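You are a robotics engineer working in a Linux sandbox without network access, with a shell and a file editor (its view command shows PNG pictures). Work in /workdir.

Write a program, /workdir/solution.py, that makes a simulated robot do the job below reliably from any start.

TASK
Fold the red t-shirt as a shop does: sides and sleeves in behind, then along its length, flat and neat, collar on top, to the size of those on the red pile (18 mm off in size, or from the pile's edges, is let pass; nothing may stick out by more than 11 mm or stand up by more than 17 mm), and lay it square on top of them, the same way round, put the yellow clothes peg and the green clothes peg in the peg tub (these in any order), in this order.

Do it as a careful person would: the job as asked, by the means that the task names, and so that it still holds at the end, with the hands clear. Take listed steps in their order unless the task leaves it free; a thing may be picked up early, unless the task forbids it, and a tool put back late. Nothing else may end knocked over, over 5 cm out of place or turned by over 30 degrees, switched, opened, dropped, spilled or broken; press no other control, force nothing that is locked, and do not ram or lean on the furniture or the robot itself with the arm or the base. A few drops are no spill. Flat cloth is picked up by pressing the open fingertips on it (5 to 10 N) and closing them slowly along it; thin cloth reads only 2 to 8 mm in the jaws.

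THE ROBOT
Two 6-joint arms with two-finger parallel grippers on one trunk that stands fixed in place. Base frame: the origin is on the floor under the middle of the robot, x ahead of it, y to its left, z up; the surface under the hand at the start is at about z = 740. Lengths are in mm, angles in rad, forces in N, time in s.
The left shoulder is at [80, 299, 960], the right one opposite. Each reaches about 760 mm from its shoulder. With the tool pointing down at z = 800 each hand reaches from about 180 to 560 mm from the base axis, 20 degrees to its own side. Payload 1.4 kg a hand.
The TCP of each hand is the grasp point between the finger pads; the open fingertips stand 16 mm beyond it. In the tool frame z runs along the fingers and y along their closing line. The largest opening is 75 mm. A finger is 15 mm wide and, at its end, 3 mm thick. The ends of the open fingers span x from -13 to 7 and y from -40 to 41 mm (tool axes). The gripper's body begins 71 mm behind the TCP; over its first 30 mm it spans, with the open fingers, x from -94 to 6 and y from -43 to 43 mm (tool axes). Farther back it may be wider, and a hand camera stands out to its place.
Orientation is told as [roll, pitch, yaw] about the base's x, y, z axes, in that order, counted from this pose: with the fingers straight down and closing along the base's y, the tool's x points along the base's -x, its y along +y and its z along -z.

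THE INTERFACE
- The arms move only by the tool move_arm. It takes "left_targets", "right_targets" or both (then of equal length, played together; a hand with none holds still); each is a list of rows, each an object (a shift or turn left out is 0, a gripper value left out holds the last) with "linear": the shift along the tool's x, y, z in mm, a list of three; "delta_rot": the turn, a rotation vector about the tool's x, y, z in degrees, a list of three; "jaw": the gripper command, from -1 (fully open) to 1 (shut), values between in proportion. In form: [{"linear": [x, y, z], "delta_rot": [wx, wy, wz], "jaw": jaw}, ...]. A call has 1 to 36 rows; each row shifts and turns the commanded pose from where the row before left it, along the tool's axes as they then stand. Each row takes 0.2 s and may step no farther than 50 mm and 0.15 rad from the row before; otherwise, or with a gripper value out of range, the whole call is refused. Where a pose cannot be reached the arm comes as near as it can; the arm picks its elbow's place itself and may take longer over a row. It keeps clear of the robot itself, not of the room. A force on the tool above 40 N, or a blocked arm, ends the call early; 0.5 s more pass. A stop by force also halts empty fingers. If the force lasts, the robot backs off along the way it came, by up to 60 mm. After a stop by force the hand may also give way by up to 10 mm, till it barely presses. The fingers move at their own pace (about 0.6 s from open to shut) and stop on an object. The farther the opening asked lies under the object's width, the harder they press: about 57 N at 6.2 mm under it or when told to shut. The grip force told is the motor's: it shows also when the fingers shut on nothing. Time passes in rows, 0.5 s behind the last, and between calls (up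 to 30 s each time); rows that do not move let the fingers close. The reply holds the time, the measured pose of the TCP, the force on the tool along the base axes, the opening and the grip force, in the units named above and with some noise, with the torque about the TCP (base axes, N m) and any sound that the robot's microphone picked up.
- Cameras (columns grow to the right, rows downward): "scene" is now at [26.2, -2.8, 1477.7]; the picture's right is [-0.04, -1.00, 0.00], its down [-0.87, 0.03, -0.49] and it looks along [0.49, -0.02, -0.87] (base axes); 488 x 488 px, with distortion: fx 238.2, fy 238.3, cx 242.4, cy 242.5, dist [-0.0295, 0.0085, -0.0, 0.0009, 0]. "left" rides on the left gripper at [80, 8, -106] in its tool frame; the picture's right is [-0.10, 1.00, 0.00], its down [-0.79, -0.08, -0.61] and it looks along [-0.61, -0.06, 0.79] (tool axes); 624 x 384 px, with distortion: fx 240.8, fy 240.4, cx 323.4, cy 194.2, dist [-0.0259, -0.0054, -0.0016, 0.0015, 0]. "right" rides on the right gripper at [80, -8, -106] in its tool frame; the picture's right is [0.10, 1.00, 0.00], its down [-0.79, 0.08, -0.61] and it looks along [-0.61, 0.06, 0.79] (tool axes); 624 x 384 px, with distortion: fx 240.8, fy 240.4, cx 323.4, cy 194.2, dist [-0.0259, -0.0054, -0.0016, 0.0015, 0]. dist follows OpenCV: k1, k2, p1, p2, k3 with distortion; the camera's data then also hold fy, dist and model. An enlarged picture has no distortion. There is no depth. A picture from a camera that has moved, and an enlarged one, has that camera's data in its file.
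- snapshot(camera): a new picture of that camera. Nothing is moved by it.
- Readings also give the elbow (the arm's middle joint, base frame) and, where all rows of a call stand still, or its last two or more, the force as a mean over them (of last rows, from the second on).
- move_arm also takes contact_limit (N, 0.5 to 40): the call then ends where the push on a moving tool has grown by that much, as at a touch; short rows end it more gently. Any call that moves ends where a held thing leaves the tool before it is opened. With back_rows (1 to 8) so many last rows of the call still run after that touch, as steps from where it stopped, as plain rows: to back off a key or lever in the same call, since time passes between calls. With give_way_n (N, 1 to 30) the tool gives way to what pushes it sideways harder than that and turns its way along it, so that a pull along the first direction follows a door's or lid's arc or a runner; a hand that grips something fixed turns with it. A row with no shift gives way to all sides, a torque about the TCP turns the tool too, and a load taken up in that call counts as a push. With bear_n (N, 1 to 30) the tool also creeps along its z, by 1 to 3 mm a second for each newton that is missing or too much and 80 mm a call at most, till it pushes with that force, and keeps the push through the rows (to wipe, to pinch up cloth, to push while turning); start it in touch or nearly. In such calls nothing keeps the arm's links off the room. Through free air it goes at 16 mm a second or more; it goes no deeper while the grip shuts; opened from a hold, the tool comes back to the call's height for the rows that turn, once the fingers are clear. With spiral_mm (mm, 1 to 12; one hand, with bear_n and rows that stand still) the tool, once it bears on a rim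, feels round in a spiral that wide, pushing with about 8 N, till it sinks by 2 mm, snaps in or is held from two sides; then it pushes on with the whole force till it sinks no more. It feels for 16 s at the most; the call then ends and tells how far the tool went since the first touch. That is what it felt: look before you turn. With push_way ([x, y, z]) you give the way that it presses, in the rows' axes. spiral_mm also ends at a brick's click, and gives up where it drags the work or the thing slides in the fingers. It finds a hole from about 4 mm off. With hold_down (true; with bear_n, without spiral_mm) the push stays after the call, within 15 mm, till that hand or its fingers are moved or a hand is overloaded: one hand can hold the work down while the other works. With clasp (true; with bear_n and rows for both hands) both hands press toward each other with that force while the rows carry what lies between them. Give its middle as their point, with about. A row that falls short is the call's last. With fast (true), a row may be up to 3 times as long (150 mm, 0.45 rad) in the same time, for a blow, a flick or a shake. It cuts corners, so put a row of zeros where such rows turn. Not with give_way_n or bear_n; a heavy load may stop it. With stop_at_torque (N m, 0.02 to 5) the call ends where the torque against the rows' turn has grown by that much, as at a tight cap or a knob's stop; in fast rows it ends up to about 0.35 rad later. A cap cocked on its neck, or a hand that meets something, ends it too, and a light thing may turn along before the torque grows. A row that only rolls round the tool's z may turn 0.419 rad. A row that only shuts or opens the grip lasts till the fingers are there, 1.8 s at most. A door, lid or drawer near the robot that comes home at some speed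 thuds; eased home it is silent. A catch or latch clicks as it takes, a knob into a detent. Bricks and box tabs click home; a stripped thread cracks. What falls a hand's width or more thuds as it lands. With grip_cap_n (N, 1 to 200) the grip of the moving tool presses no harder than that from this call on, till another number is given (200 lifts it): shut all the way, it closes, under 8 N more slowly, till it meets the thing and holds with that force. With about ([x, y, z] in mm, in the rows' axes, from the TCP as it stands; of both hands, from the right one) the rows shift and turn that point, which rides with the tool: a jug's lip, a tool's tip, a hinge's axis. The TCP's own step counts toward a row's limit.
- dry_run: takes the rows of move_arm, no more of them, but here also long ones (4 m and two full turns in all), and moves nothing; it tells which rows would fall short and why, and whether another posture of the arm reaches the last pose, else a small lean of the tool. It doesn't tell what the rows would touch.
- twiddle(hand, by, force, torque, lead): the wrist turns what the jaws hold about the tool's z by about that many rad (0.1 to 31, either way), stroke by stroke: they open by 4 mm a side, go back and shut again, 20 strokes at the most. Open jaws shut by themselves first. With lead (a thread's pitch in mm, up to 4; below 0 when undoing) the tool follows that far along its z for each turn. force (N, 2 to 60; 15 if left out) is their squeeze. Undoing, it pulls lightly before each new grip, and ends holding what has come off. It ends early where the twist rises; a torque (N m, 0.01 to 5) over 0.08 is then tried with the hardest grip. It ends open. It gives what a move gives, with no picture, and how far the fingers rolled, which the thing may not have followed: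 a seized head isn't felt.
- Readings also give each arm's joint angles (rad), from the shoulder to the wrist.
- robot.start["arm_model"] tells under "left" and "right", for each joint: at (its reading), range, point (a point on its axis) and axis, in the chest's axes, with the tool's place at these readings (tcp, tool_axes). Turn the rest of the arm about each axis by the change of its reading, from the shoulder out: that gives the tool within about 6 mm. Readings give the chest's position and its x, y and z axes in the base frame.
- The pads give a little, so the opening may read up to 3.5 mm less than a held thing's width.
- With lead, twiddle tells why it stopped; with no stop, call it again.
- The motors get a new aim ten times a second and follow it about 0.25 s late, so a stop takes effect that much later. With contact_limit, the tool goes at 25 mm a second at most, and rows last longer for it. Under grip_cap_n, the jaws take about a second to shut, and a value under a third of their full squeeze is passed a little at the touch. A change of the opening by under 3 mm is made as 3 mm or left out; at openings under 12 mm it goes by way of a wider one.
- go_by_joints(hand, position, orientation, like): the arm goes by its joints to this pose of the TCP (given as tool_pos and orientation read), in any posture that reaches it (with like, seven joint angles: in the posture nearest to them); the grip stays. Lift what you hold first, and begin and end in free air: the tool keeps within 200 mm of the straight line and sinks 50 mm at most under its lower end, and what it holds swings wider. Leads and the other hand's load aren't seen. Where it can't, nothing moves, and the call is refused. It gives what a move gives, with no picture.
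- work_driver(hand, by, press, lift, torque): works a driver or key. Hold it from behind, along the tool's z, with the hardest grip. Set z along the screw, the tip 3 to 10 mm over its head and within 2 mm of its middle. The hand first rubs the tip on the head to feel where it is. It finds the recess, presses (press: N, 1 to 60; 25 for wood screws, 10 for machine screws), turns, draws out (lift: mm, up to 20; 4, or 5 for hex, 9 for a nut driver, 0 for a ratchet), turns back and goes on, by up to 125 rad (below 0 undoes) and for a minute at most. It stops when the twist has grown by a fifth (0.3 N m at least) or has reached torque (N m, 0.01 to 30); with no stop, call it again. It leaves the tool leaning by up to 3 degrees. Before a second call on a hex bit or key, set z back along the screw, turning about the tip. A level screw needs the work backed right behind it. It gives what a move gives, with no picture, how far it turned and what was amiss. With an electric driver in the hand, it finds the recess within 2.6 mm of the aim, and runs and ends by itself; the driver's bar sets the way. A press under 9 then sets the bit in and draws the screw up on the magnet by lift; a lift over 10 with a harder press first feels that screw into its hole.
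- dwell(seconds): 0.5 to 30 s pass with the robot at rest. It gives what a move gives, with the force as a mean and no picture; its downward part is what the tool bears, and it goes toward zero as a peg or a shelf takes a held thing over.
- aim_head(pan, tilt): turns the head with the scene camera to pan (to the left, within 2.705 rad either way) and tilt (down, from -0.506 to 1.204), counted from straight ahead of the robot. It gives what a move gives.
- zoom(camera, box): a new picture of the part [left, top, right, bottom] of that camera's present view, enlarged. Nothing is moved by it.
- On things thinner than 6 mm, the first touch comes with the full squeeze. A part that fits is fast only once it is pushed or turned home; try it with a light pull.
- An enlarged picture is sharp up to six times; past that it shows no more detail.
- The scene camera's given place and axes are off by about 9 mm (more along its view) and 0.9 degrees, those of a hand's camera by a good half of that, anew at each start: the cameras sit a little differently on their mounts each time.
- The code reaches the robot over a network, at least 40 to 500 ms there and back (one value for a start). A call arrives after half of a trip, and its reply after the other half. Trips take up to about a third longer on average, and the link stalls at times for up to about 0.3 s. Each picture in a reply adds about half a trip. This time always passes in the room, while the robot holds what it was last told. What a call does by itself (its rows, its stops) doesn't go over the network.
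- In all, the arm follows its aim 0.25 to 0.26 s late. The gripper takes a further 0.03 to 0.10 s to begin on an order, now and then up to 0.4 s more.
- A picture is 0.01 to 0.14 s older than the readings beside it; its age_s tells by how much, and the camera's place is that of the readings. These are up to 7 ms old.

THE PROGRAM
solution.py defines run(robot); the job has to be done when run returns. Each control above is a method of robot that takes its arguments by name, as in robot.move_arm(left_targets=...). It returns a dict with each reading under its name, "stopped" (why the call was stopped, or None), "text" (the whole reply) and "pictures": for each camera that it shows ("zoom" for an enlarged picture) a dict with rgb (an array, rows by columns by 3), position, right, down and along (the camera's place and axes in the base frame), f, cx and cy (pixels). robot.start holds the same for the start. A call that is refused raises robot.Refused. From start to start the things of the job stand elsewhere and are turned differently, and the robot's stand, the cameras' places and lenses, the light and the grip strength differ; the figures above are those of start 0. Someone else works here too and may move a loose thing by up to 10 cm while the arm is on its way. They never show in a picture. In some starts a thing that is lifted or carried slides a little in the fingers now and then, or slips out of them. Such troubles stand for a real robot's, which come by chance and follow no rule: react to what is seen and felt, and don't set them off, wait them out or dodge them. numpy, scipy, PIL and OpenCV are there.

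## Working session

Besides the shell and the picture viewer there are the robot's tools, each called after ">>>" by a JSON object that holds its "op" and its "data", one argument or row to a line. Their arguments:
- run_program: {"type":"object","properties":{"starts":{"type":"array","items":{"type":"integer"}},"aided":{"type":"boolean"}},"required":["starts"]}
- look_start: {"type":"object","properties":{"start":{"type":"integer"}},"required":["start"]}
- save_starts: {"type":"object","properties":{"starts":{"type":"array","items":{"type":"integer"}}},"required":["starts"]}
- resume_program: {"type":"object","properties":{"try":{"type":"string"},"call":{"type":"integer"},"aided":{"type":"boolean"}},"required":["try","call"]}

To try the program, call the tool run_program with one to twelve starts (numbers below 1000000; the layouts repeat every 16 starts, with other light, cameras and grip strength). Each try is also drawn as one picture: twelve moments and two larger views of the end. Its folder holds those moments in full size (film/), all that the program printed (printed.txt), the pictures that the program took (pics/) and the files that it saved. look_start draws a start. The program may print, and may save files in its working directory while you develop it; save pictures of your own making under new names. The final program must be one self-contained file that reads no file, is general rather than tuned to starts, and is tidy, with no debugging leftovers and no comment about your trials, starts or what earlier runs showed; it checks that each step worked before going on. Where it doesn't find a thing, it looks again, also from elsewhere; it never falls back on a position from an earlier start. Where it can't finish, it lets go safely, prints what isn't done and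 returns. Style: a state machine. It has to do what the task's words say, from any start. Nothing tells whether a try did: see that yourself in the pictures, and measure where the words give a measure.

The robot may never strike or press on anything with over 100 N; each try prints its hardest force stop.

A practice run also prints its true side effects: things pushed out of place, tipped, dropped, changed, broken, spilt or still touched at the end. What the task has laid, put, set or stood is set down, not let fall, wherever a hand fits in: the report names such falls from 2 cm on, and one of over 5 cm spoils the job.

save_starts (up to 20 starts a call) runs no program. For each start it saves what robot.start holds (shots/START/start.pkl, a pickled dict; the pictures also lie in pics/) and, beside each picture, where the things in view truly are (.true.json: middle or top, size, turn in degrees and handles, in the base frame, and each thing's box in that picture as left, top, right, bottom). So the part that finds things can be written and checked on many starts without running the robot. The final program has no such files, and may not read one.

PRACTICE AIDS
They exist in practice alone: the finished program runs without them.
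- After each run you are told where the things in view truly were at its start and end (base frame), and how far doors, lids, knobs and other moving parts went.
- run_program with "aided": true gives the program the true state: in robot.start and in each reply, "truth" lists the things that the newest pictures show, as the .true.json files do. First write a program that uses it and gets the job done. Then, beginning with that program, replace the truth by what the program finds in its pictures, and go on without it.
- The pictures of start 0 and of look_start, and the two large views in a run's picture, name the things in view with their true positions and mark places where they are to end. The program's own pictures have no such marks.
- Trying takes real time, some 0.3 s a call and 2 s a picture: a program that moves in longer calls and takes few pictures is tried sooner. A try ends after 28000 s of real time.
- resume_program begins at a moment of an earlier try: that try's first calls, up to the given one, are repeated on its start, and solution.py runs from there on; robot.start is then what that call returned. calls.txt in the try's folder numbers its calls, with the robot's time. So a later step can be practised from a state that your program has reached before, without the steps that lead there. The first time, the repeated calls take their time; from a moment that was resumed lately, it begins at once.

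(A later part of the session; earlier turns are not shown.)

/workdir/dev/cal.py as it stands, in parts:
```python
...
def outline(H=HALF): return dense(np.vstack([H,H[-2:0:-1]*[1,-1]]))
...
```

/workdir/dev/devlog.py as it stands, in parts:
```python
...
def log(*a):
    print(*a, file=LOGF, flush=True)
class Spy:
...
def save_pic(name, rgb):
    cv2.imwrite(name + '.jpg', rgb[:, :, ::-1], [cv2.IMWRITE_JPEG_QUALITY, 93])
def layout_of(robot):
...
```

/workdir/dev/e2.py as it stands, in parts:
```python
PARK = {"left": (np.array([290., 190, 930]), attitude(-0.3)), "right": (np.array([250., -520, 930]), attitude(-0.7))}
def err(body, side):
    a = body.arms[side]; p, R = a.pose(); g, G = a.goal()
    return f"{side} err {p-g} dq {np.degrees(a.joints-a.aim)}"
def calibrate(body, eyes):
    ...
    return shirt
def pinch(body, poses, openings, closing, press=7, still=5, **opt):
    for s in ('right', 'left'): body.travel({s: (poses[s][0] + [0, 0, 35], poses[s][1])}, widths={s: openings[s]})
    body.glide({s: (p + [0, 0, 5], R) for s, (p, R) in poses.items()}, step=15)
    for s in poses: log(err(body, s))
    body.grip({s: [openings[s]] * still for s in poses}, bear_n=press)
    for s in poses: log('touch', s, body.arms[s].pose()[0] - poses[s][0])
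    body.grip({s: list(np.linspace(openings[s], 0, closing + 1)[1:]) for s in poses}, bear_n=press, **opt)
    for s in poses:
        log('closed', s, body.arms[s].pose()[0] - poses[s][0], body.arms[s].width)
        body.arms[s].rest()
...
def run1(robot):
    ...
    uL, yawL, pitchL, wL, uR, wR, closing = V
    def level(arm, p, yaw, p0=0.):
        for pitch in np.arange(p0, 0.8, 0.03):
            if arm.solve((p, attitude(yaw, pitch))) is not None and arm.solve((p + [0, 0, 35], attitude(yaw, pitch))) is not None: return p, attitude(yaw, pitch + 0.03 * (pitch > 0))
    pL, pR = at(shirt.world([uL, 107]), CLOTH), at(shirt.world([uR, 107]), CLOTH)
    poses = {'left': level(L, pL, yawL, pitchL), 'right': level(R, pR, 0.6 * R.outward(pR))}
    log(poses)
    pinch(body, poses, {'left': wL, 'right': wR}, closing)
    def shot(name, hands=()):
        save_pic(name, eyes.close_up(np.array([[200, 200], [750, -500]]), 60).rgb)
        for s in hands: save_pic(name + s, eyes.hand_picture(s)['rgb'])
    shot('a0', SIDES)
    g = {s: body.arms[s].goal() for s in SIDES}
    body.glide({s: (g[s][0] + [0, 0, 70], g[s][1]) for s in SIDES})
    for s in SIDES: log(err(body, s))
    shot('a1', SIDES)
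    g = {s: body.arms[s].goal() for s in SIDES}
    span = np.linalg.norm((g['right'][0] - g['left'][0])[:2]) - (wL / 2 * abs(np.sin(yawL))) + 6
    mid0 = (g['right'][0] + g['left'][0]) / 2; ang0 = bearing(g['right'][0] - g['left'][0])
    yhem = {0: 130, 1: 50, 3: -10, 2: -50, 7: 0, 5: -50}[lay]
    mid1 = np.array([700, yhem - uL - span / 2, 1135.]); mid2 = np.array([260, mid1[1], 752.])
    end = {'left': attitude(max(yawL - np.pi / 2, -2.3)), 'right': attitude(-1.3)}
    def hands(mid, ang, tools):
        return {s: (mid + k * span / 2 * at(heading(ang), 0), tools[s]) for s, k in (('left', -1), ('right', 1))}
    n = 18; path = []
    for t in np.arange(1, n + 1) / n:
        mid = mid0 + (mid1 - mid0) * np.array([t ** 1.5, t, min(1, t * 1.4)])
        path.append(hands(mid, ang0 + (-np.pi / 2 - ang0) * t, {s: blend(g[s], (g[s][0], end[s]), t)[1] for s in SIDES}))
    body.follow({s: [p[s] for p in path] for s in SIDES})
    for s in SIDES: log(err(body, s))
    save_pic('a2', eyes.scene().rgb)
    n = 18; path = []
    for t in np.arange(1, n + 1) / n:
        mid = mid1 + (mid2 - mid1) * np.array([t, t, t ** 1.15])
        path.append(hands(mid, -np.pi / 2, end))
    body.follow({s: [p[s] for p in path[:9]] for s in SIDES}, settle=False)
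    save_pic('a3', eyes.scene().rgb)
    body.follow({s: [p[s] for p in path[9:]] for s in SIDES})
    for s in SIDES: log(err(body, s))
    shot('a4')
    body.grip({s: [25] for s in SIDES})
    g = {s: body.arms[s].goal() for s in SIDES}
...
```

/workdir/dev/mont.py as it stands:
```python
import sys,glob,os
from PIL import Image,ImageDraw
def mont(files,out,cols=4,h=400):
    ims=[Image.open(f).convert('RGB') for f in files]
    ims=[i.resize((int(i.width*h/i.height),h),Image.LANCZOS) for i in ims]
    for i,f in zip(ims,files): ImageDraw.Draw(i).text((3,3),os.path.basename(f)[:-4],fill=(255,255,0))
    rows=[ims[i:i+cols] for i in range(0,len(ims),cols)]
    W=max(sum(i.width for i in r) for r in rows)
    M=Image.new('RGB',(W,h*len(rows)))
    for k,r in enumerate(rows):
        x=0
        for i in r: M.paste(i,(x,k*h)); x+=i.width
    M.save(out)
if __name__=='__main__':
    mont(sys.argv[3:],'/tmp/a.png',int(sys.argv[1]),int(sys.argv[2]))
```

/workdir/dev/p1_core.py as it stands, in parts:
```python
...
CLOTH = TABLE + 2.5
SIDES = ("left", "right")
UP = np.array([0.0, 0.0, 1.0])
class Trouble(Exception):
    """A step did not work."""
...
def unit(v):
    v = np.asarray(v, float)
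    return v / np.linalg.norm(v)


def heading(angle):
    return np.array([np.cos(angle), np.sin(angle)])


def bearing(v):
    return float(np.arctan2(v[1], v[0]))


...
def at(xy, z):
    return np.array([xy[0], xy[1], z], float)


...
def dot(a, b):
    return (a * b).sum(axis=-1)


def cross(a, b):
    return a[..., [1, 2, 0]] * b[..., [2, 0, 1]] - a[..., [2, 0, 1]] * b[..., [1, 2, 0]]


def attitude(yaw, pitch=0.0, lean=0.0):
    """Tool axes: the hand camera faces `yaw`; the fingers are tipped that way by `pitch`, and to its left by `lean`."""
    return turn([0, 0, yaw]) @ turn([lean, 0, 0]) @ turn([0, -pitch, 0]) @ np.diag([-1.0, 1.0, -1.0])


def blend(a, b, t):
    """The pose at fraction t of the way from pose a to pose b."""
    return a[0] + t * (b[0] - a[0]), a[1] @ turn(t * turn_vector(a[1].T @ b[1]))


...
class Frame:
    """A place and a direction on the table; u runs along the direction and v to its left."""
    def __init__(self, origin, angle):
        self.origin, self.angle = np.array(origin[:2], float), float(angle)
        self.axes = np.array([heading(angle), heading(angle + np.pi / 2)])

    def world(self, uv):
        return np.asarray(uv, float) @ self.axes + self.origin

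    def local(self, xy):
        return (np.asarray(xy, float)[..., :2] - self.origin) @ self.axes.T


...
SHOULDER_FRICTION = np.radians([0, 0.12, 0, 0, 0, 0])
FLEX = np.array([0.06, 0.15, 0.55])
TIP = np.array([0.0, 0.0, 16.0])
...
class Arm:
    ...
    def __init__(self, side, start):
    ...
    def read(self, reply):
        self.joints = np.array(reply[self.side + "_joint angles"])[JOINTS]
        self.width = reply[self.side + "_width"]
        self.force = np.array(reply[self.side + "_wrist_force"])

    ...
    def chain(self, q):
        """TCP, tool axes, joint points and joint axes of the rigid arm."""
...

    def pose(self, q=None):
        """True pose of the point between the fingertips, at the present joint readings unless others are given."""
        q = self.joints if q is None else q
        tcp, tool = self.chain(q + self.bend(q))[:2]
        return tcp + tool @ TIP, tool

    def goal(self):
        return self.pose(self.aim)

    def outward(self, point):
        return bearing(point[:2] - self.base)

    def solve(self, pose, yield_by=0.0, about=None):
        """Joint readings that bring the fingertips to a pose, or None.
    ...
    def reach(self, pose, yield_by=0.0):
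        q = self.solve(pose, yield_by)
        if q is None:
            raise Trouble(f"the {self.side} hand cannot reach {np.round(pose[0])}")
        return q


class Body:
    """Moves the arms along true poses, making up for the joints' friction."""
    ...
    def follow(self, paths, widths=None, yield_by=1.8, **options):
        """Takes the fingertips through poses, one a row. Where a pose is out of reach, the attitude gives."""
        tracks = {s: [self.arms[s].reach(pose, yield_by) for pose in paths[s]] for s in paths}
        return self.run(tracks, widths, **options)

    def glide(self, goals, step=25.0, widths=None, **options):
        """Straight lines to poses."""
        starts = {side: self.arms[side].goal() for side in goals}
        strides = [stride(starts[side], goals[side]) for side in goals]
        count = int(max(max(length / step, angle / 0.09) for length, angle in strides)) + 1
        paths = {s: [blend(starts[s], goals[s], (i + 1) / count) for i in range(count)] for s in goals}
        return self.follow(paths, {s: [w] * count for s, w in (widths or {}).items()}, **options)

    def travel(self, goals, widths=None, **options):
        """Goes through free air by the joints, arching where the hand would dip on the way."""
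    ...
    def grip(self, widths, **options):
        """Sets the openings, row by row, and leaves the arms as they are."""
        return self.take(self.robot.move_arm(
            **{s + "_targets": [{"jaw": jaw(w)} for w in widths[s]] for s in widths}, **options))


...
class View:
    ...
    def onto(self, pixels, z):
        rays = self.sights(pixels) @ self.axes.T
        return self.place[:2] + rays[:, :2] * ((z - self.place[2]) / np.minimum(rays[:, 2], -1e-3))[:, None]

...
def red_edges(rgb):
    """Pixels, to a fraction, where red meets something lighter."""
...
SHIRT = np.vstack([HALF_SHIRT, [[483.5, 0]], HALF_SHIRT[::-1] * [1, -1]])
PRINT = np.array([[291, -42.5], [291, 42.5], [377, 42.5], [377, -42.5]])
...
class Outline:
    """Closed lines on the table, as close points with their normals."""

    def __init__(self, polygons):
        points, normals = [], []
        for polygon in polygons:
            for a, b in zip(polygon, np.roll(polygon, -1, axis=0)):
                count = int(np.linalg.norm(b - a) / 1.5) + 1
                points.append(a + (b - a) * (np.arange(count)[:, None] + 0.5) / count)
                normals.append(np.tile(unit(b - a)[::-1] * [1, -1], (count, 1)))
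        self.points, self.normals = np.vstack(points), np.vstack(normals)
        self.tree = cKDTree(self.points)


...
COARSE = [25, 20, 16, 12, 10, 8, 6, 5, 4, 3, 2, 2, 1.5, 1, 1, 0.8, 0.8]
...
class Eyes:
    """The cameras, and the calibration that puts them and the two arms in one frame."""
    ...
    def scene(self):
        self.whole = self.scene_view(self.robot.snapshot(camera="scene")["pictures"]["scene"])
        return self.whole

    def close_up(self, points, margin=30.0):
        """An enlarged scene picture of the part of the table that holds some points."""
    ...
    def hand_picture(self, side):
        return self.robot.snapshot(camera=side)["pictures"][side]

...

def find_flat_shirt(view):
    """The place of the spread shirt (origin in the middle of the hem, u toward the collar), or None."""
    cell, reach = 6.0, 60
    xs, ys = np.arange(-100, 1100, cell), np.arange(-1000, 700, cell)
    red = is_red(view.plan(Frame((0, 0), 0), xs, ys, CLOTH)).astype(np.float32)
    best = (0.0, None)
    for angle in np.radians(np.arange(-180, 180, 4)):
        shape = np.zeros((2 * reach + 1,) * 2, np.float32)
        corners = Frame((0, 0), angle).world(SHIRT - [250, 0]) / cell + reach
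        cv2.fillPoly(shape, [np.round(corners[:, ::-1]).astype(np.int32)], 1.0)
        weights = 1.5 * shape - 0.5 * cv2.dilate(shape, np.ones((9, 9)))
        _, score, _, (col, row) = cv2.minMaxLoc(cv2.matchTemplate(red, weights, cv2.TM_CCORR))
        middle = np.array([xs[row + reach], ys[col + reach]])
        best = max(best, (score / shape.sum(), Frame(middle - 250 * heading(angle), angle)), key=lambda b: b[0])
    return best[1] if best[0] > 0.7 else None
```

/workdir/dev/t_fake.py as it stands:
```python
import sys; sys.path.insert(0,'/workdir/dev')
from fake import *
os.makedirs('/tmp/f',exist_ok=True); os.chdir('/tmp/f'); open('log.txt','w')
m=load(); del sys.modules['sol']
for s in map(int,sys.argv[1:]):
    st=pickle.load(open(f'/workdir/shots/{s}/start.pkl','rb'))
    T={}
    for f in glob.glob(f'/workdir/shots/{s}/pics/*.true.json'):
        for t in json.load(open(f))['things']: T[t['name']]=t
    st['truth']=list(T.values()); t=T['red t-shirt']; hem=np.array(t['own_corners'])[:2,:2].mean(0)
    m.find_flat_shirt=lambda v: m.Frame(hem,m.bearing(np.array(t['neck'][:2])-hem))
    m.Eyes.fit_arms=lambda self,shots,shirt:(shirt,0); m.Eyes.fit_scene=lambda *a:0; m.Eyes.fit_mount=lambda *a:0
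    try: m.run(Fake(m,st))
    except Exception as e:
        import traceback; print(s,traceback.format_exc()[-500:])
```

```bash
cd /workdir; sed -n '/^shirt/,$p' runs/013_start2/log.txt | grep -v "snapshot\|zoom" | cut -c1-200;  grep -h "touch\|closed" runs/013_start{3,7}/log.txt; cd runs/013_start2; python3 ../../dev/mont.py 4 400 a0.jpg a1.jpg a2.jpg a3.jpg a4.jpg a5.jpg a1left.jpg a1right.jpg
```

```text
shirt [ 244.6 -267.6] 0.011744128491015129
true hem [ 247.5 -257. ] [731.0, -244.0, 742.0] est neck [ 728.1 -267.5]
{'left': (array([ 252.6, -160.6,  742.5]), array([[-0.2,  1. ,  0.1],
       [ 0.9,  0.3, -0.4],
       [-0.5,  0. , -0.9]])), 'right': (array([ 699.6, -160.5,  742.5]), array([[-0.7, -0.1,  0.7],
       [-0.1,  1. ,  0.1],
       [-0.7,  0. , -0.8]]))}
  #96 t=138.2 move_arm 18  r:w40.0 F[3.7, 1.6, 0.0]  
  #98 t=141.9 move_arm 12  l:w40.0 F[1.7, -1.1, -0.1]  
  #100 t=144.4 move_arm 5  l:w40.0 F[-0.7, 1.0, 1.5] r:w40.0 F[-4.6, -1.9, 0.7]  
left err [-1.5  0.3  1.4] dq [ 0.1 -0.3  0.1  0.2 -0.1  0.1]
right err [-0.3  1.6  1.6] dq [ 0.1 -0.3  0.2 -0.1 -0.2 -0.1]
  #101 t=146.4 move_arm 5 {'bear_n': 7} l:w40.0 F[-2.2, 2.9, 4.5] r:w40.0 F[-7.8, -2.4, 1.6]  
touch left [ 1.5 -6.5  5. ]
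touch right [15.3  5.1  7.8]
  #102 t=153.5 move_arm 4 {'bear_n': 7} l:w3.1 F[-1.0, 4.1, 9.8] r:w0.0 F[0.6, 0.1, 1.9]  right hand out of reach, approached as far as the arm can: row 4 (row 4: the arm is stretched; short by 0.0 mm
closed left [  5.5 -12.3   5. ] 3.1
closed right [25.4  0.9  7.7] 0.0
  #107 t=157.8 move_arm 5  l:w2.8 F[0.6, -0.5, -1.5] r:w0.0 F[-3.8, -1.8, 0.1]  the left forearm leant on something, up to 4 N
left err [ -2.6   7.4 -21.9] dq [-0.1  2.2  0.8 -0.6  0.  -0.1]
right err [ -1.4  -0.2 -11.3] dq [-0.   1.7 -1.4  0.7 -0.   0. ]
  #112 t=165.9 move_arm 24  l:w2.8 F[-0.1, 0.8, -0.2] r:w0.0 F[-4.6, 0.1, -2.4]  
left err [  3.5  -6.6 -37.3] dq [ 0.3  2.6 -0.1  1.2  0.  -0. ]
right err [  8.6   3.6 -16.3] dq [ 0.9  3.9 -5.   2.8  1.3 -1.2]
  #115 t=171.0 move_arm 15  l:w2.8 F[-3.5, 3.5, -1.2] r:w0.0 F[-0.9, 0.6, -2.1]  
  #118 t=176.0 move_arm 14  l:w2.8 F[0.8, 0.3, 5.4] r:w0.0 F[-0.6, 1.3, 0.3]  
left err [ 5.1  7.  -5.1] dq [-0.4  1.3 -0.6  0.9  1.4 -0.6]
right err [-8.1  3.4 -1.9] dq [0.3 0.3 0.3 1.1 1.7 0.2]
  #120 t=177.9 move_arm 1  l:w24.8 F[-0.4, 0.1, 1.8] r:w25.1 F[-0.9, 1.5, 0.2]  
  #122 t=180.5 move_arm 6  l:w24.8 F[-0.3, 0.2, -0.1] r:w25.1 F[0.9, 0.1, 0.4]  
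  #124 t=186.1 move_arm 21  l:w24.8 F[-0.7, 0.8, 0.4] r:w25.1 F[0.3, -0.3, -0.6]  
touch left [ 2.1 -7.7  5.5]
touch right [11.5  3.3  4.1]
closed left [ 10.1 -27.5   5.2] 20.0
closed right [26.6  4.2  3.4] 14.8
touch left [-0.7  1.4  6.6]
touch right [9.6 4.5 4.8]
closed left [ 10.4 -17.3   5.9] 3.7
closed right [31.9  9.8  2.8] 4.1
```

View /tmp/a.png

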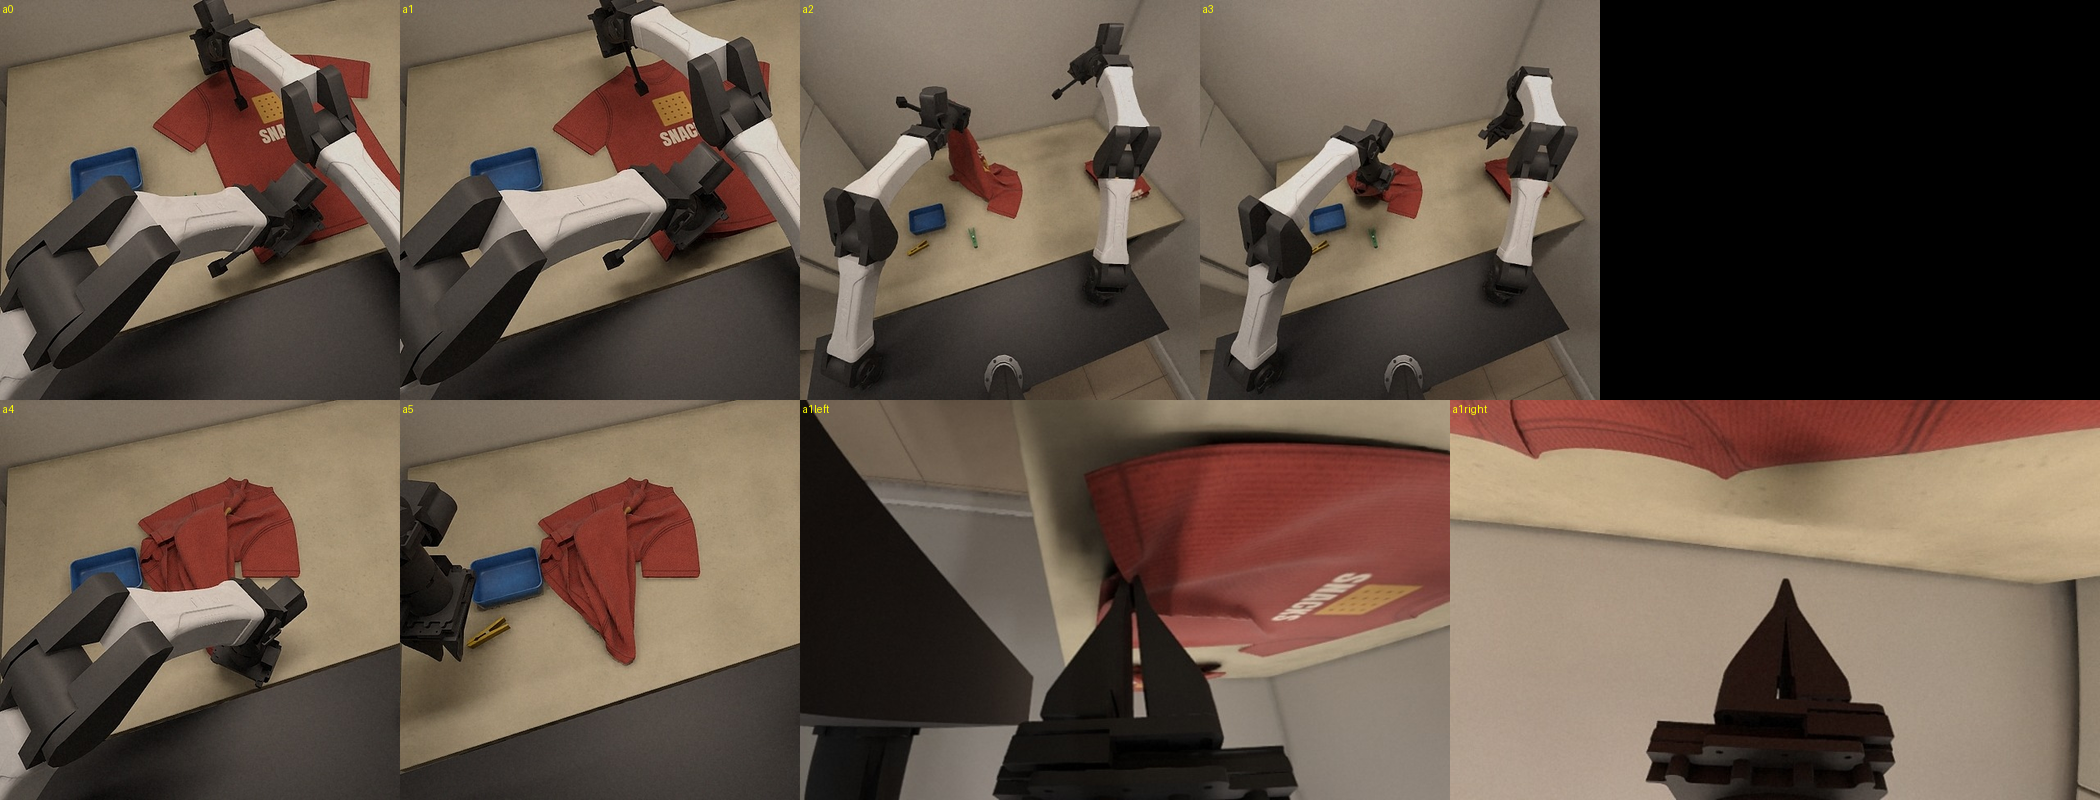

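```bash
cd /workdir; sed -n '/^shirt/,$p' runs/013_start7/log.txt | grep -v "snapshot\|zoom" | tail -16| cut -c1-170; cd runs/013_start7; python3 ../../dev/mont.py 3 400 a1.jpg a2.jpg a3.jpg a1left.jpg a1right.jpg && ls film
```

```text
right err [-2.2  0.8 -0.1] dq [ 0.1 -0.2  0.3  0.2 -0.3 -0.1]
  #99 t=118.3 move_arm 5 {'bear_n': 7} l:w59.9 F[-1.2, 3.3, 4.5] r:w59.9 F[-8.0, -2.3, 0.8]  
touch left [-0.7  1.4  6.6]
touch right [9.6 4.5 4.8]
  #100 t=126.6 move_arm 4 {'bear_n': 7} l:w3.7 F[-0.9, 0.8, 11.0] r:w4.1 F[-6.7, -0.8, 7.4]  the right forearm leant on something, up to 7 N
closed left [ 10.4 -17.3   5.9] 3.7
closed right [31.9  9.8  2.8] 4.1
  #105 t=129.6 move_arm 5  l:w3.7 F[0.7, 1.2, -1.4] r:w4.1 F[-2.7, -1.4, -0.2]  the right forearm leant on something, up to 8 N
left err [ -5.9  18.1 -30.5] dq [-0.3  3.3  1.3  0.5  0.  -0.2]
right err [-14.6  -8.4 -47.7] dq [-0.2  3.5  1.9 -0.4  0.1  0. ]
  #110 t=136.6 move_arm 25  l:w3.3 F[0.2, -0.8, 0.9] r:w3.0 F[3.0, -1.2, 0.4]  the left forearm leant on something, up to 5 N
left err [  3.2  -8.4 -50.3] dq [ 0.4  3.4 -0.3  2.4 -0.2 -0.6]
right err [  4.6   3.8 -53.4] dq [ 1.1 -0.   8.4 -3.9  2.2 -2.1]
  #113 t=140.9 move_arm 14  l:w3.3 F[3.6, -4.3, 0.5] r:w3.0 F[1.3, -0.2, -0.1]  
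  #115 t=140.9 dry_run 13    left hand would fall short: row 11 (row 11: the arm would meet the robot's body; short by 24.0 mm and 0.017 rad; no clear posture reaches the
trouble left hand would fall short: row 11 (row 11: the arm would meet the robot's body; short by 24.0 mm and 0.017 rad; no clear posture reaches the last pose from here;
00_0s.png
01_12s.png
02_26s.png
03_44s.png
04_57s.png
05_68s.png
06_80s.png
07_93s.png
08_106s.png
09_137s.png
10_141s.png
11_142s.png
```

View /tmp/a.png

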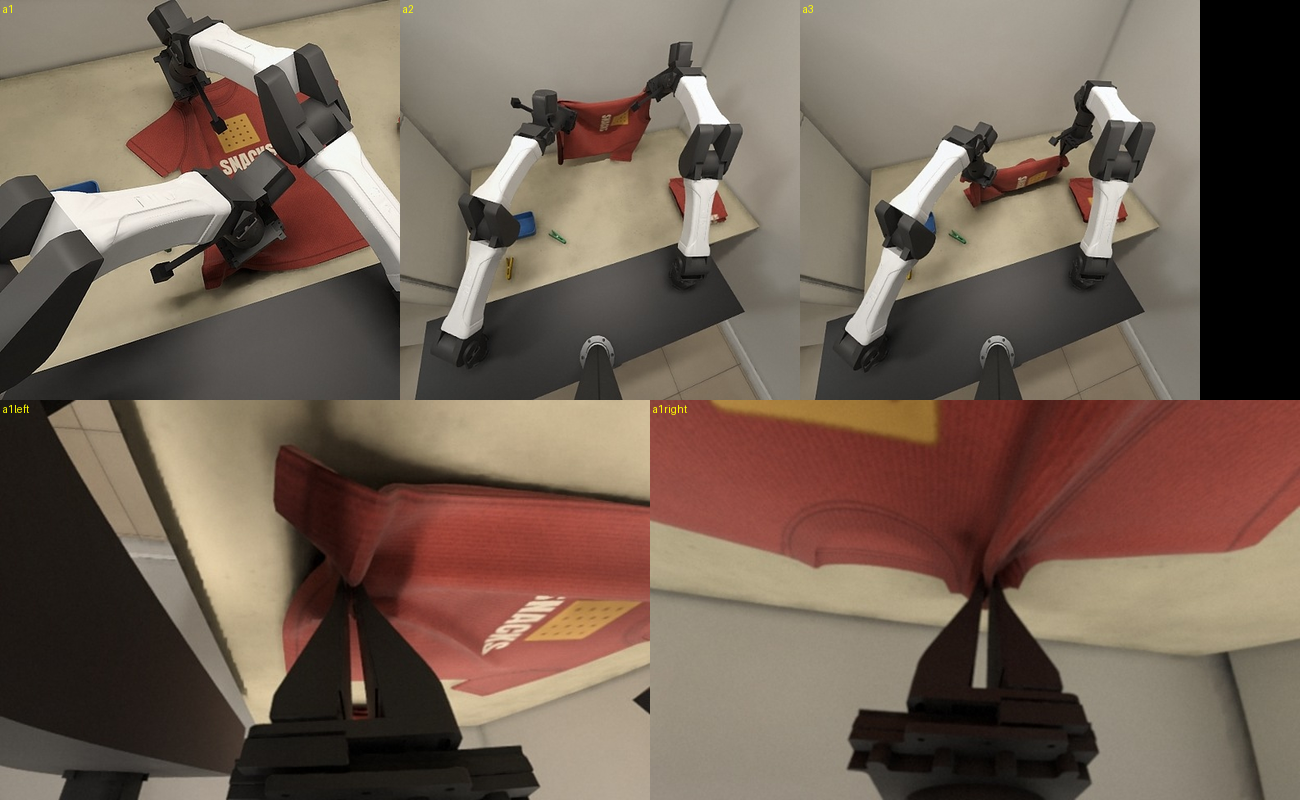

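View /workdir/runs/013_start7/film.png

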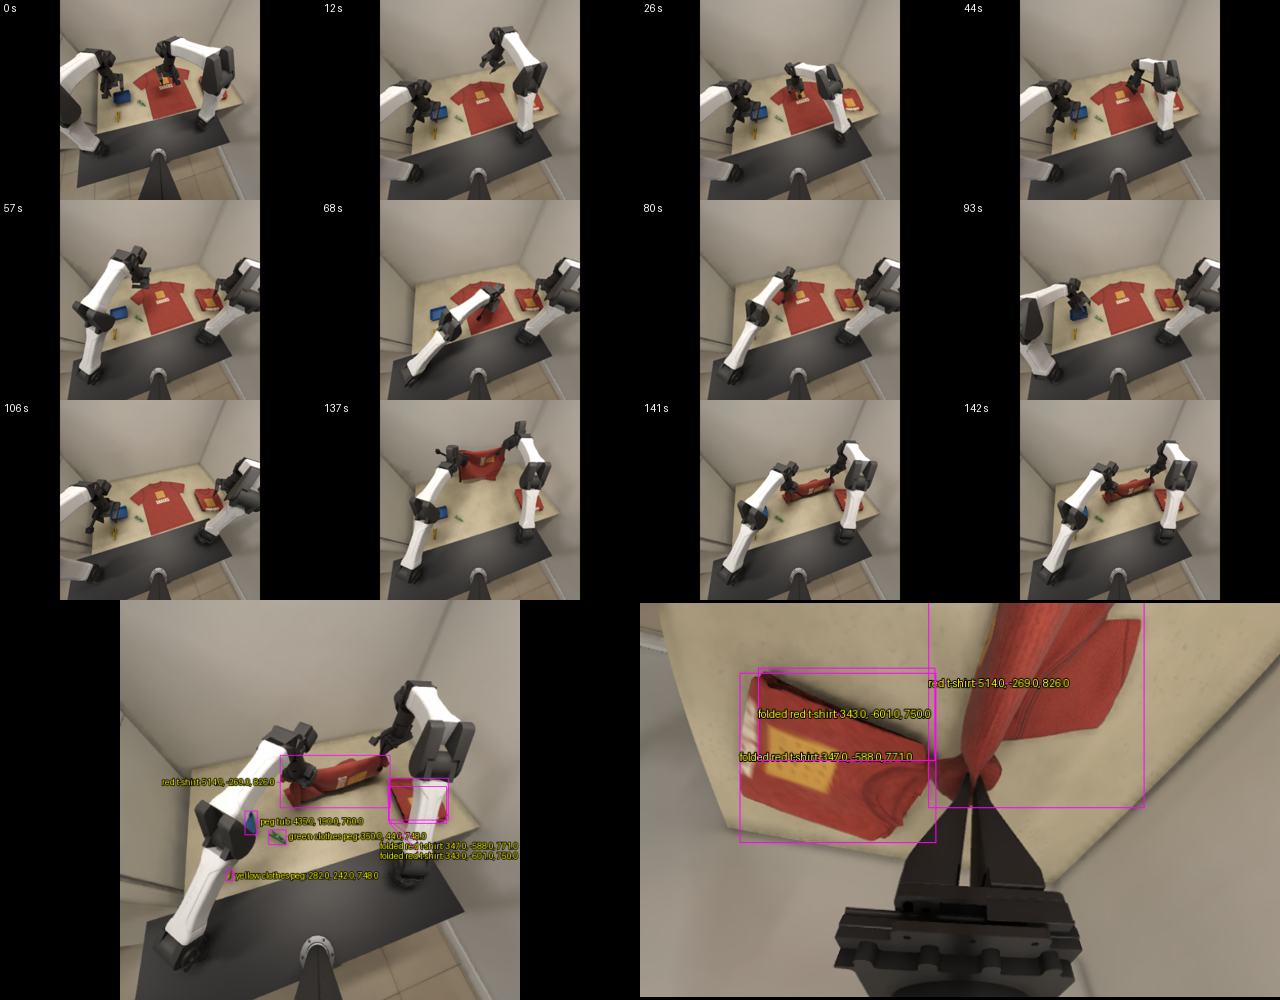

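```bash
cd /workdir
python3 - <<'E'
s=open('dev/p1_core.py').read()
s=s.replace("FLEX = np.array","STIFFNESS = np.array([80.0, 80.0, 80.0, 10.0, 10.0, 10.0])\nFLEX = np.array")
s=s.replace('''    def pose(self, q=None):''','''    def give(self, q, force):
        """How far the soft joints must be commanded beyond q for the fingertips to press down with a force."""
        tcp, tool, points, axes = self.chain(q)
        return cross(axes, tcp + tool @ TIP - points) @ -UP * force / 1000 / STIFFNESS

    def pose(self, q=None):''')
s=s.replace('''def find_flat_shirt(view):''','''def fit_pattern(view, outline, guesses):
    """The frame, near one of the guesses, in which the cloth's edges lie on an outline; and the share of it seen."""
    edges, best = view.onto(red_edges(view.rgb), CLOTH), (0.0, guesses[0])
    tree = cKDTree(edges)
    marks, normals = outline.points[::3], outline.normals[::3]
    for frame in guesses:
        for scale in COARSE:
            gap, nearest = tree.query(frame.world(marks))
            errors = dot(frame.local(edges[nearest]) - marks, normals)
            slopes = np.c_[normals, marks[:, 0] * normals[:, 1] - marks[:, 1] * normals[:, 0]]
            weighted = slopes.T / ((1.5 * scale) ** 2 + gap ** 2) * (gap < 5 * scale)
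            change = np.linalg.solve(weighted @ slopes + 1e-6 * np.eye(3), weighted @ errors)
            frame = Frame(frame.world(change[:2]), frame.angle + change[2])
        best = max(best, (float(np.mean(gap < 3)), frame), key=lambda fit: fit[0])
    return best[1], best[0]


def find_flat_shirt(view):''')
s=s.replace('''    def __init__(self, polygons):
        points, normals = [], []''','''    def __init__(self, polygons, keep=None):
        points, normals = [], []''')
s=s.replace('''        self.tree = cKDTree(self.points)''','''        if keep:
            kept = keep(*self.points.T)
            self.points, self.normals = self.points[kept], self.normals[kept]
        self.tree = cKDTree(self.points)''')
open('dev/p1_core.py','w').write(s)
s=open('dev/e2.py').read()
head=s[:s.index('def pinch(')]
open('dev/e4.py','w').write(head+'''
def level(arm, p, yaw, p0=0.):
    for pitch in np.arange(p0, 0.8, 0.03):
        if arm.solve((p, attitude(yaw, pitch))) is not None and arm.solve((p + [0, 0, 35], attitude(yaw, pitch))) is not None:
            pitch += 0.03 * (pitch > 0)
            return p + [0, 0, 7 * np.sin(pitch)], attitude(yaw, pitch)
    raise Trouble('no reach %s' % p)
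def pinch(body, poses, opening, rows, force):
    body.travel({s: (p + [0, 0, 35], R) for s, (p, R) in poses.items()}, widths={s: opening for s in poses})
    heights = [24, 14, 7, 2, 0, 0, 0] + [0] * rows + [0, 0]
    forces = [0, 0, 0, 0, .3, .6, .85] + list(np.linspace(.88, 1.12, rows)) + [1.14, 1.16]
    widths = [opening] * 7 + list(np.linspace(opening, 0, rows + 1)[1:]) + [0, 0]
    tracks = {}
    for s, (p, R) in poses.items():
        arm = body.arms[s]; qs = [arm.reach((p + h * UP, R)) for h in heights]
        tracks[s] = [q + arm.give(q, force * f) for q, f in zip(qs, forces)]
    body.run(tracks, {s: widths for s in poses}, settle=False)
    for s in poses: log('closed', s, body.arms[s].pose()[0] - poses[s][0], body.arms[s].width, np.degrees(body.arms[s].aim - body.arms[s].joints))
    body.follow({s: [(p + h * UP, R) for h in (0, 10, 20)] for s, (p, R) in poses.items()})
    for s in poses: log(err(body, s))
def run(robot):
    try: run1(robot)
    except Trouble as e:
        print('trouble', e); log('trouble', e); robot.snapshot(camera='scene')
def run1(robot):
    lay = layout_of(robot); robot = Spy(robot)
    body = Body(robot); eyes = Eyes(body); L, R = body.arms['left'], body.arms['right']
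    shirt = calibrate(body, eyes)
    def shot(name, hands=()):
        v = eyes.close_up(np.array([[200, 200], [750, -500]]), 40); save_pic(name, v.rgb); pickle.dump(vars(v), open(name + '.pkl', 'wb'))
        for s in hands: save_pic(name + s, eyes.hand_picture(s)['rgb'])
        return v
    uL, yawL, opening, rows, force, yhem = {0: (48, -1.25, 40, 8, 7, 130), 6: (60, -1.25, 30, 4, 7, 10), 4: (25, -1.1, 40, 10, 7, -20), 12: (18, -0.5, 40, 6, 5, -10), 15: (18, -0.8, 30, 8, 9, 150), 5: (10, -1.1, 50, 12, 7, -50)}[lay]
    pL = at(shirt.world([uL, 107]), CLOTH)
    pinch(body, {'left': level(L, pL, yawL)}, opening, rows, force)
    shot('a0', ['left'])
    uR = 450; pR = at(shirt.world([uR, 107]), CLOTH)
    free = uR - uL - opening / 2 * abs(np.sin(yawL))
    for h in range(60, 300, 10):
        W = np.array([260, max(pL[1] + 50, 30), CLOTH + h])
        slack = max(0, np.linalg.norm(pR - W) + 0.1 * h - free)
        guess = pR[:2] + slack * unit((W - pR)[:2])
        if np.linalg.norm(guess - R.base) < 625: break
    log('W', W, guess, slack)
    body.glide({'left': (W, attitude(yawL - 0.2, 0.1))})
    v = shot('a1')
    upper = Outline([SHIRT, PRINT], lambda u, v: (u > 285) & (v > -190))
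    gs = [Frame(guess - Frame((0, 0), shirt.angle + a).world([uR, 107]), shirt.angle + a) for a in (0, -.2, -.4)]
    f, share = fit_pattern(v, upper, gs + [shirt])
    pR = at(f.world([uR, 107]), CLOTH); log('upper', pR, np.degrees(f.angle), share)
    yawR = 0.5 * R.outward(pR) + 0.5 * f.angle
    pinch(body, {'right': level(R, pR, yawR)}, opening, rows, force)
    shot('a2', ['right'])
    g = {s: body.arms[s].goal() for s in SIDES}
    span0 = np.linalg.norm(g['right'][0] - g['left'][0]); span = free
    log('span', span0, span)
    mid0 = (g['right'][0] + g['left'][0]) / 2; d0 = unit(g['right'][0] - g['left'][0]); ang0 = bearing(d0); el0 = np.arcsin(d0[2])
    mid1 = np.array([715, yhem - uL - span / 2, 1135.]); mid2 = np.array([280, mid1[1], 752.])
    end = {'left': attitude(max(yawL - np.pi / 2, -2.2)), 'right': attitude(yawR - f.angle - np.pi / 2, 0.2)}
    def hands(mid, ang, el, span, tools):
        return {s: (mid + k * span / 2 * at(heading(ang) * np.cos(el), np.sin(el)), tools[s]) for s, k in (('left', -1), ('right', 1))}
    n = 18; path = []
    for t in np.arange(1, n + 1) / n:
        mid = mid0 + (mid1 - mid0) * np.array([t ** 1.5, t, min(1, t * 1.4)]); e = min(1, 2.5 * t)
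        path.append(hands(mid, ang0 + (-np.pi / 2 - ang0) * t, el0 * (1 - e), span0 + (span - span0) * e, {s: blend(g[s], (g[s][0], end[s]), t)[1] for s in SIDES}))
    body.follow({s: [p[s] for p in path] for s in SIDES})
    for s in SIDES: log(err(body, s))
    save_pic('a3', eyes.scene().rgb)
    n = 20; path = []
    for t in np.arange(1, n + 1) / n:
        path.append(hands(mid1 + (mid2 - mid1) * np.array([t, t, t ** 1.1]), -np.pi / 2, 0, span, end))
    body.follow({s: [p[s] for p in path] for s in SIDES})
    for s in SIDES: log(err(body, s))
    shot('a4', SIDES)
    body.grip({s: [25] for s in SIDES})
    g = {s: body.arms[s].goal() for s in SIDES}
    body.glide({s: (g[s][0] + [0, 0, 100], g[s][1]) for s in SIDES})
    body.travel(PARK)
    shot('a5')
    print('t', robot.t)
''')
s=open('dev/t_fake.py').read()
s=s.replace("    try: m.run","    m.fit_pattern=lambda v,o,g:(g[min(1,len(g)-1)],1)\n    try: m.run")
open('dev/t_fake.py','w').write(s)
E
cat dev/p1_core.py dev/devlog.py dev/e4.py > solution.py; python3 dev/t_fake.py 0 6 4 12 15 5; grep "^W\|^span" /tmp/f/log.txt
```

```text
t 113.10000000000001
t 114.70000000000002
t 117.30000000000003
t 118.50000000000004
t 120.09999999999998
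t 121.30000000000004
W [260.   53.  882.5] [601.8   8.8] 45.550554846112846
span 363.6755662927686 383.02030761288825
W [260.   30.  802.5] [ 593.3 -119.7] 44.601756392347056
span 367.2982678559412 375.7652307096662
W [260.   30.  802.5] [ 613.4 -151.7] 79.34469827058723
span 399.13308536391656 407.1758527987713
W [260.   30.  882.5] [637.2 -63.9] 99.72235140858413
span 405.66083054440213 422.4114892279159
W [260.   67.2 992.5] [588.9  24.8] 119.41950267259489
span 401.0998005976559 421.23965863650716
W [260.   30.  802.5] [ 628.5 -145.6] 98.62450519817617
span 409.6960259927122 417.7198159984641
```

>>> {"op": "run_program", "data": {
  "starts": [0,4,5,6,12,15],
  "aided": true
}}

```text
start 0: the program ran to its end; ended at 114 s after 107 calls; force stops 0; side effects: ts tee is still touched; picture: runs/014_start0/film.png
truly, at the start (base frame, mm): red t-shirt middle [457.0, -104.0, 742.0], its own corners (two of the hem, then the upper outer ends) [[197.0, 78.0, 742.0], [197.0, -286.0, 743.0], [584.0, -378.0, 742.0], [584.0, 170.0, 742.0]], the middle of its top edge [681.0, -104.0, 742.0], 100% lying open; yellow clothes peg middle [304.0, 363.0, 748.0], turned 162.0 degrees; tub top [435.0, 290.0, 744.0], turned -90.0 degrees; green clothes peg middle [339.0, 225.0, 748.0], turned -67.0 degrees; peg tub middle [435.0, 290.0, 760.0], turned -90.0 degrees
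truly, at the end (base frame, mm): red t-shirt middle [427.0, -72.0, 755.0], its own corners (two of the hem, then the upper outer ends) [[210.0, 105.0, 813.0], [159.0, -178.0, 743.0], [524.0, -357.0, 743.0], [557.0, 180.0, 742.0]], the middle of its top edge [643.0, -94.0, 742.0], 91% lying open; yellow clothes peg middle [304.0, 363.0, 748.0], turned 162.0 degrees; green clothes peg middle [339.0, 225.0, 748.0], turned -67.0 degrees
trouble right hand would fall short: row 2, 3, 4, 5, 6, 7 (row 2: the arm would meet the other arm; short by 3.0 mm and 0.0 rad; no clear posture reaches the last pose from here; it does with the tool turned by [0.227, 0.035, 0.122] rad about the base axes)

start 4: the program ran to its end; ended at 141 s after 127 calls; force stops 0; side effects: none; picture: runs/014_start4/film.png
truly, at the start (base frame, mm): red t-shirt middle [494.0, -295.0, 742.0], its own corners (two of the hem, then the upper outer ends) [[234.0, -113.0, 742.0], [234.0, -477.0, 743.0], [621.0, -569.0, 743.0], [621.0, -21.0, 743.0]], the middle of its top edge [718.0, -295.0, 742.0], 100% lying open; yellow clothes peg middle [322.0, 144.0, 748.0], turned -77.0 degrees; tub top [485.0, 90.0, 744.0], turned -90.0 degrees; green clothes peg middle [310.0, 54.0, 748.0], turned -146.0 degrees; peg tub middle [485.0, 90.0, 760.0], turned -90.0 degrees
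truly, at the end (base frame, mm): red t-shirt middle [408.0, -263.0, 745.0], its own corners (two of the hem, then the upper outer ends) [[312.0, -16.0, 745.0], [524.0, 1.0, 742.0], [651.0, -381.0, 744.0], [442.0, -380.0, 746.0]], the middle of its top edge [386.0, -476.0, 742.0], 75% lying open; yellow clothes peg middle [322.0, 144.0, 748.0], turned -77.0 degrees; tub top [485.0, 90.0, 744.0], turned -90.0 degrees; green clothes peg middle [310.0, 54.0, 748.0], turned -146.0 degrees; folded red t-shirt middle [370.0, -723.0, 771.0], turned -92.0 degrees; peg tub middle [485.0, 90.0, 760.0], turned -90.0 degrees; folded red t-shirt middle [367.0, -733.0, 750.0], turned -95.0 degrees
t 140.9

start 5: the program ran to its end; ended at 153 s after 127 calls; force stops 0; side effects: none; picture: runs/014_start5/film.png
truly, at the start (base frame, mm): red t-shirt middle [524.0, -289.0, 742.0], its own corners (two of the hem, then the upper outer ends) [[270.0, -99.0, 742.0], [259.0, -464.0, 743.0], [642.0, -567.0, 743.0], [659.0, -19.0, 742.0]], the middle of its top edge [748.0, -296.0, 742.0], 100% lying open; yellow clothes peg middle [337.0, 168.0, 748.0], turned -113.0 degrees; tub top [535.0, 90.0, 744.0], turned -90.0 degrees; green clothes peg middle [391.0, 12.0, 748.0], turned 108.0 degrees; peg tub middle [535.0, 90.0, 760.0], turned -90.0 degrees
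truly, at the end (base frame, mm): red t-shirt middle [401.0, -301.0, 747.0], its own corners (two of the hem, then the upper outer ends) [[305.0, -43.0, 743.0], [517.0, -79.0, 742.0], [623.0, -410.0, 741.0], [400.0, -399.0, 772.0]], the middle of its top edge [364.0, -508.0, 742.0], 76% lying open; yellow clothes peg middle [337.0, 168.0, 748.0], turned -113.0 degrees; tub top [535.0, 90.0, 744.0], turned -90.0 degrees; green clothes peg middle [390.0, 53.0, 748.0], turned 102.0 degrees; folded red t-shirt middle [457.0, -684.0, 771.0], turned -110.0 degrees; folded red t-shirt middle [452.0, -689.0, 750.0], turned -113.0 degrees; peg tub middle [535.0, 90.0, 760.0], turned -90.0 degrees
t 152.2

start 6: the program ran to its end; ended at 171 s after 127 calls; force stops 0; side effects: none; picture: runs/014_start6/film.png
truly, at the start (base frame, mm): red t-shirt middle [444.0, -245.0, 742.0], its own corners (two of the hem, then the upper outer ends) [[184.0, -63.0, 742.0], [184.0, -427.0, 743.0], [571.0, -520.0, 743.0], [571.0, 29.0, 743.0]], the middle of its top edge [668.0, -245.0, 742.0], 100% lying open; yellow clothes peg middle [217.0, 217.0, 748.0], turned -1.0 degrees; tub top [435.0, 140.0, 744.0], turned -90.0 degrees; green clothes peg middle [281.0, 74.0, 748.0], turned 4.0 degrees; peg tub middle [435.0, 140.0, 760.0], turned -90.0 degrees
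truly, at the end (base frame, mm): red t-shirt middle [400.0, -237.0, 746.0], its own corners (two of the hem, then the upper outer ends) [[345.0, 16.0, 744.0], [460.0, 3.0, 742.0], [640.0, -351.0, 744.0], [444.0, -347.0, 746.0]], the middle of its top edge [373.0, -453.0, 742.0], 70% lying open; yellow clothes peg middle [217.0, 217.0, 748.0], turned -1.0 degrees; tub top [435.0, 140.0, 744.0], turned -90.0 degrees; green clothes peg middle [281.0, 74.0, 748.0], turned 4.0 degrees; peg tub middle [435.0, 140.0, 760.0], turned -90.0 degrees; folded red t-shirt middle [436.0, -666.0, 771.0], turned -89.0 degrees; folded red t-shirt middle [434.0, -674.0, 750.0], turned -91.0 degrees
t 170.2

start 12: the program ran to its end; ended at 111 s after 107 calls; force stops 0; side effects: ts tee is still touched; picture: runs/014_start12/film.png
truly, at the start (base frame, mm): red t-shirt middle [544.0, -195.0, 742.0], its own corners (two of the hem, then the upper outer ends) [[284.0, -13.0, 742.0], [284.0, -377.0, 743.0], [671.0, -470.0, 743.0], [671.0, 79.0, 743.0]], the middle of its top edge [768.0, -195.0, 742.0], 100% lying open; yellow clothes peg middle [299.0, 234.0, 748.0], turned 112.0 degrees; tub top [486.0, 226.0, 744.0], turned 57.0 degrees; green clothes peg middle [440.0, 34.0, 748.0], turned 178.0 degrees; peg tub middle [486.0, 226.0, 760.0], turned 57.0 degrees
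truly, at the end (base frame, mm): red t-shirt middle [432.0, -99.0, 766.0], its own corners (two of the hem, then the upper outer ends) [[214.0, 49.0, 873.0], [229.0, -92.0, 680.0], [471.0, -385.0, 743.0], [571.0, 120.0, 742.0]], the middle of its top edge [645.0, -155.0, 745.0], 77% lying open; yellow clothes peg middle [299.0, 234.0, 748.0], turned 112.0 degrees; green clothes peg middle [426.0, 50.0, 748.0], turned -180.0 degrees; peg tub middle [486.0, 226.0, 760.0], turned 57.0 degrees; folded red t-shirt middle [593.0, -609.0, 771.0], turned -102.0 degrees; folded red t-shirt middle [589.0, -622.0, 750.0], turned -104.0 degrees
trouble right hand would fall short: row 18 (row 18: the arm would meet the other arm; short by 19.0 mm and 0.017 rad; no clear posture reaches the last pose from here; it does with the tool turned by [0.157, -0.175, 0.122] rad about the base axes)

start 15: the program ran to its end; ended at 119 s after 107 calls; force stops 0; side effects: ts tee is still touched; picture: runs/014_start15/film.png
truly, at the start (base frame, mm): red t-shirt middle [515.0, -94.0, 742.0], its own corners (two of the hem, then the upper outer ends) [[259.0, 93.0, 742.0], [252.0, -272.0, 743.0], [637.0, -371.0, 742.0], [647.0, 178.0, 742.0]], the middle of its top edge [739.0, -98.0, 742.0], 100% lying open; yellow clothes peg middle [366.0, 388.0, 748.0], turned -112.0 degrees; tub top [485.0, 290.0, 744.0], turned -90.0 degrees; green clothes peg middle [297.0, 273.0, 748.0], turned 60.0 degrees; peg tub middle [485.0, 290.0, 760.0], turned -90.0 degrees
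truly, at the end (base frame, mm): red t-shirt middle [418.0, -28.0, 784.0], its own corners (two of the hem, then the upper outer ends) [[228.0, 91.0, 932.0], [203.0, -3.0, 742.0], [491.0, -314.0, 743.0], [521.0, 218.0, 742.0]], the middle of its top edge [614.0, -51.0, 742.0], 70% lying open; yellow clothes peg middle [366.0, 388.0, 748.0], turned -112.0 degrees; tub top [485.0, 290.0, 744.0], turned -90.0 degrees; green clothes peg middle [297.0, 273.0, 748.0], turned 60.0 degrees; peg tub middle [485.0, 290.0, 760.0], turned -90.0 degrees
trouble right hand would fall short: row 2, 3, 4, 5, 6, 7 (row 2: the arm would meet the other arm; short by 8.0 mm and 0.017 rad; no clear posture reaches the last pose from here; it does with the tool turned by [0.227, 0.07, 0.105] rad about the base axes)
```

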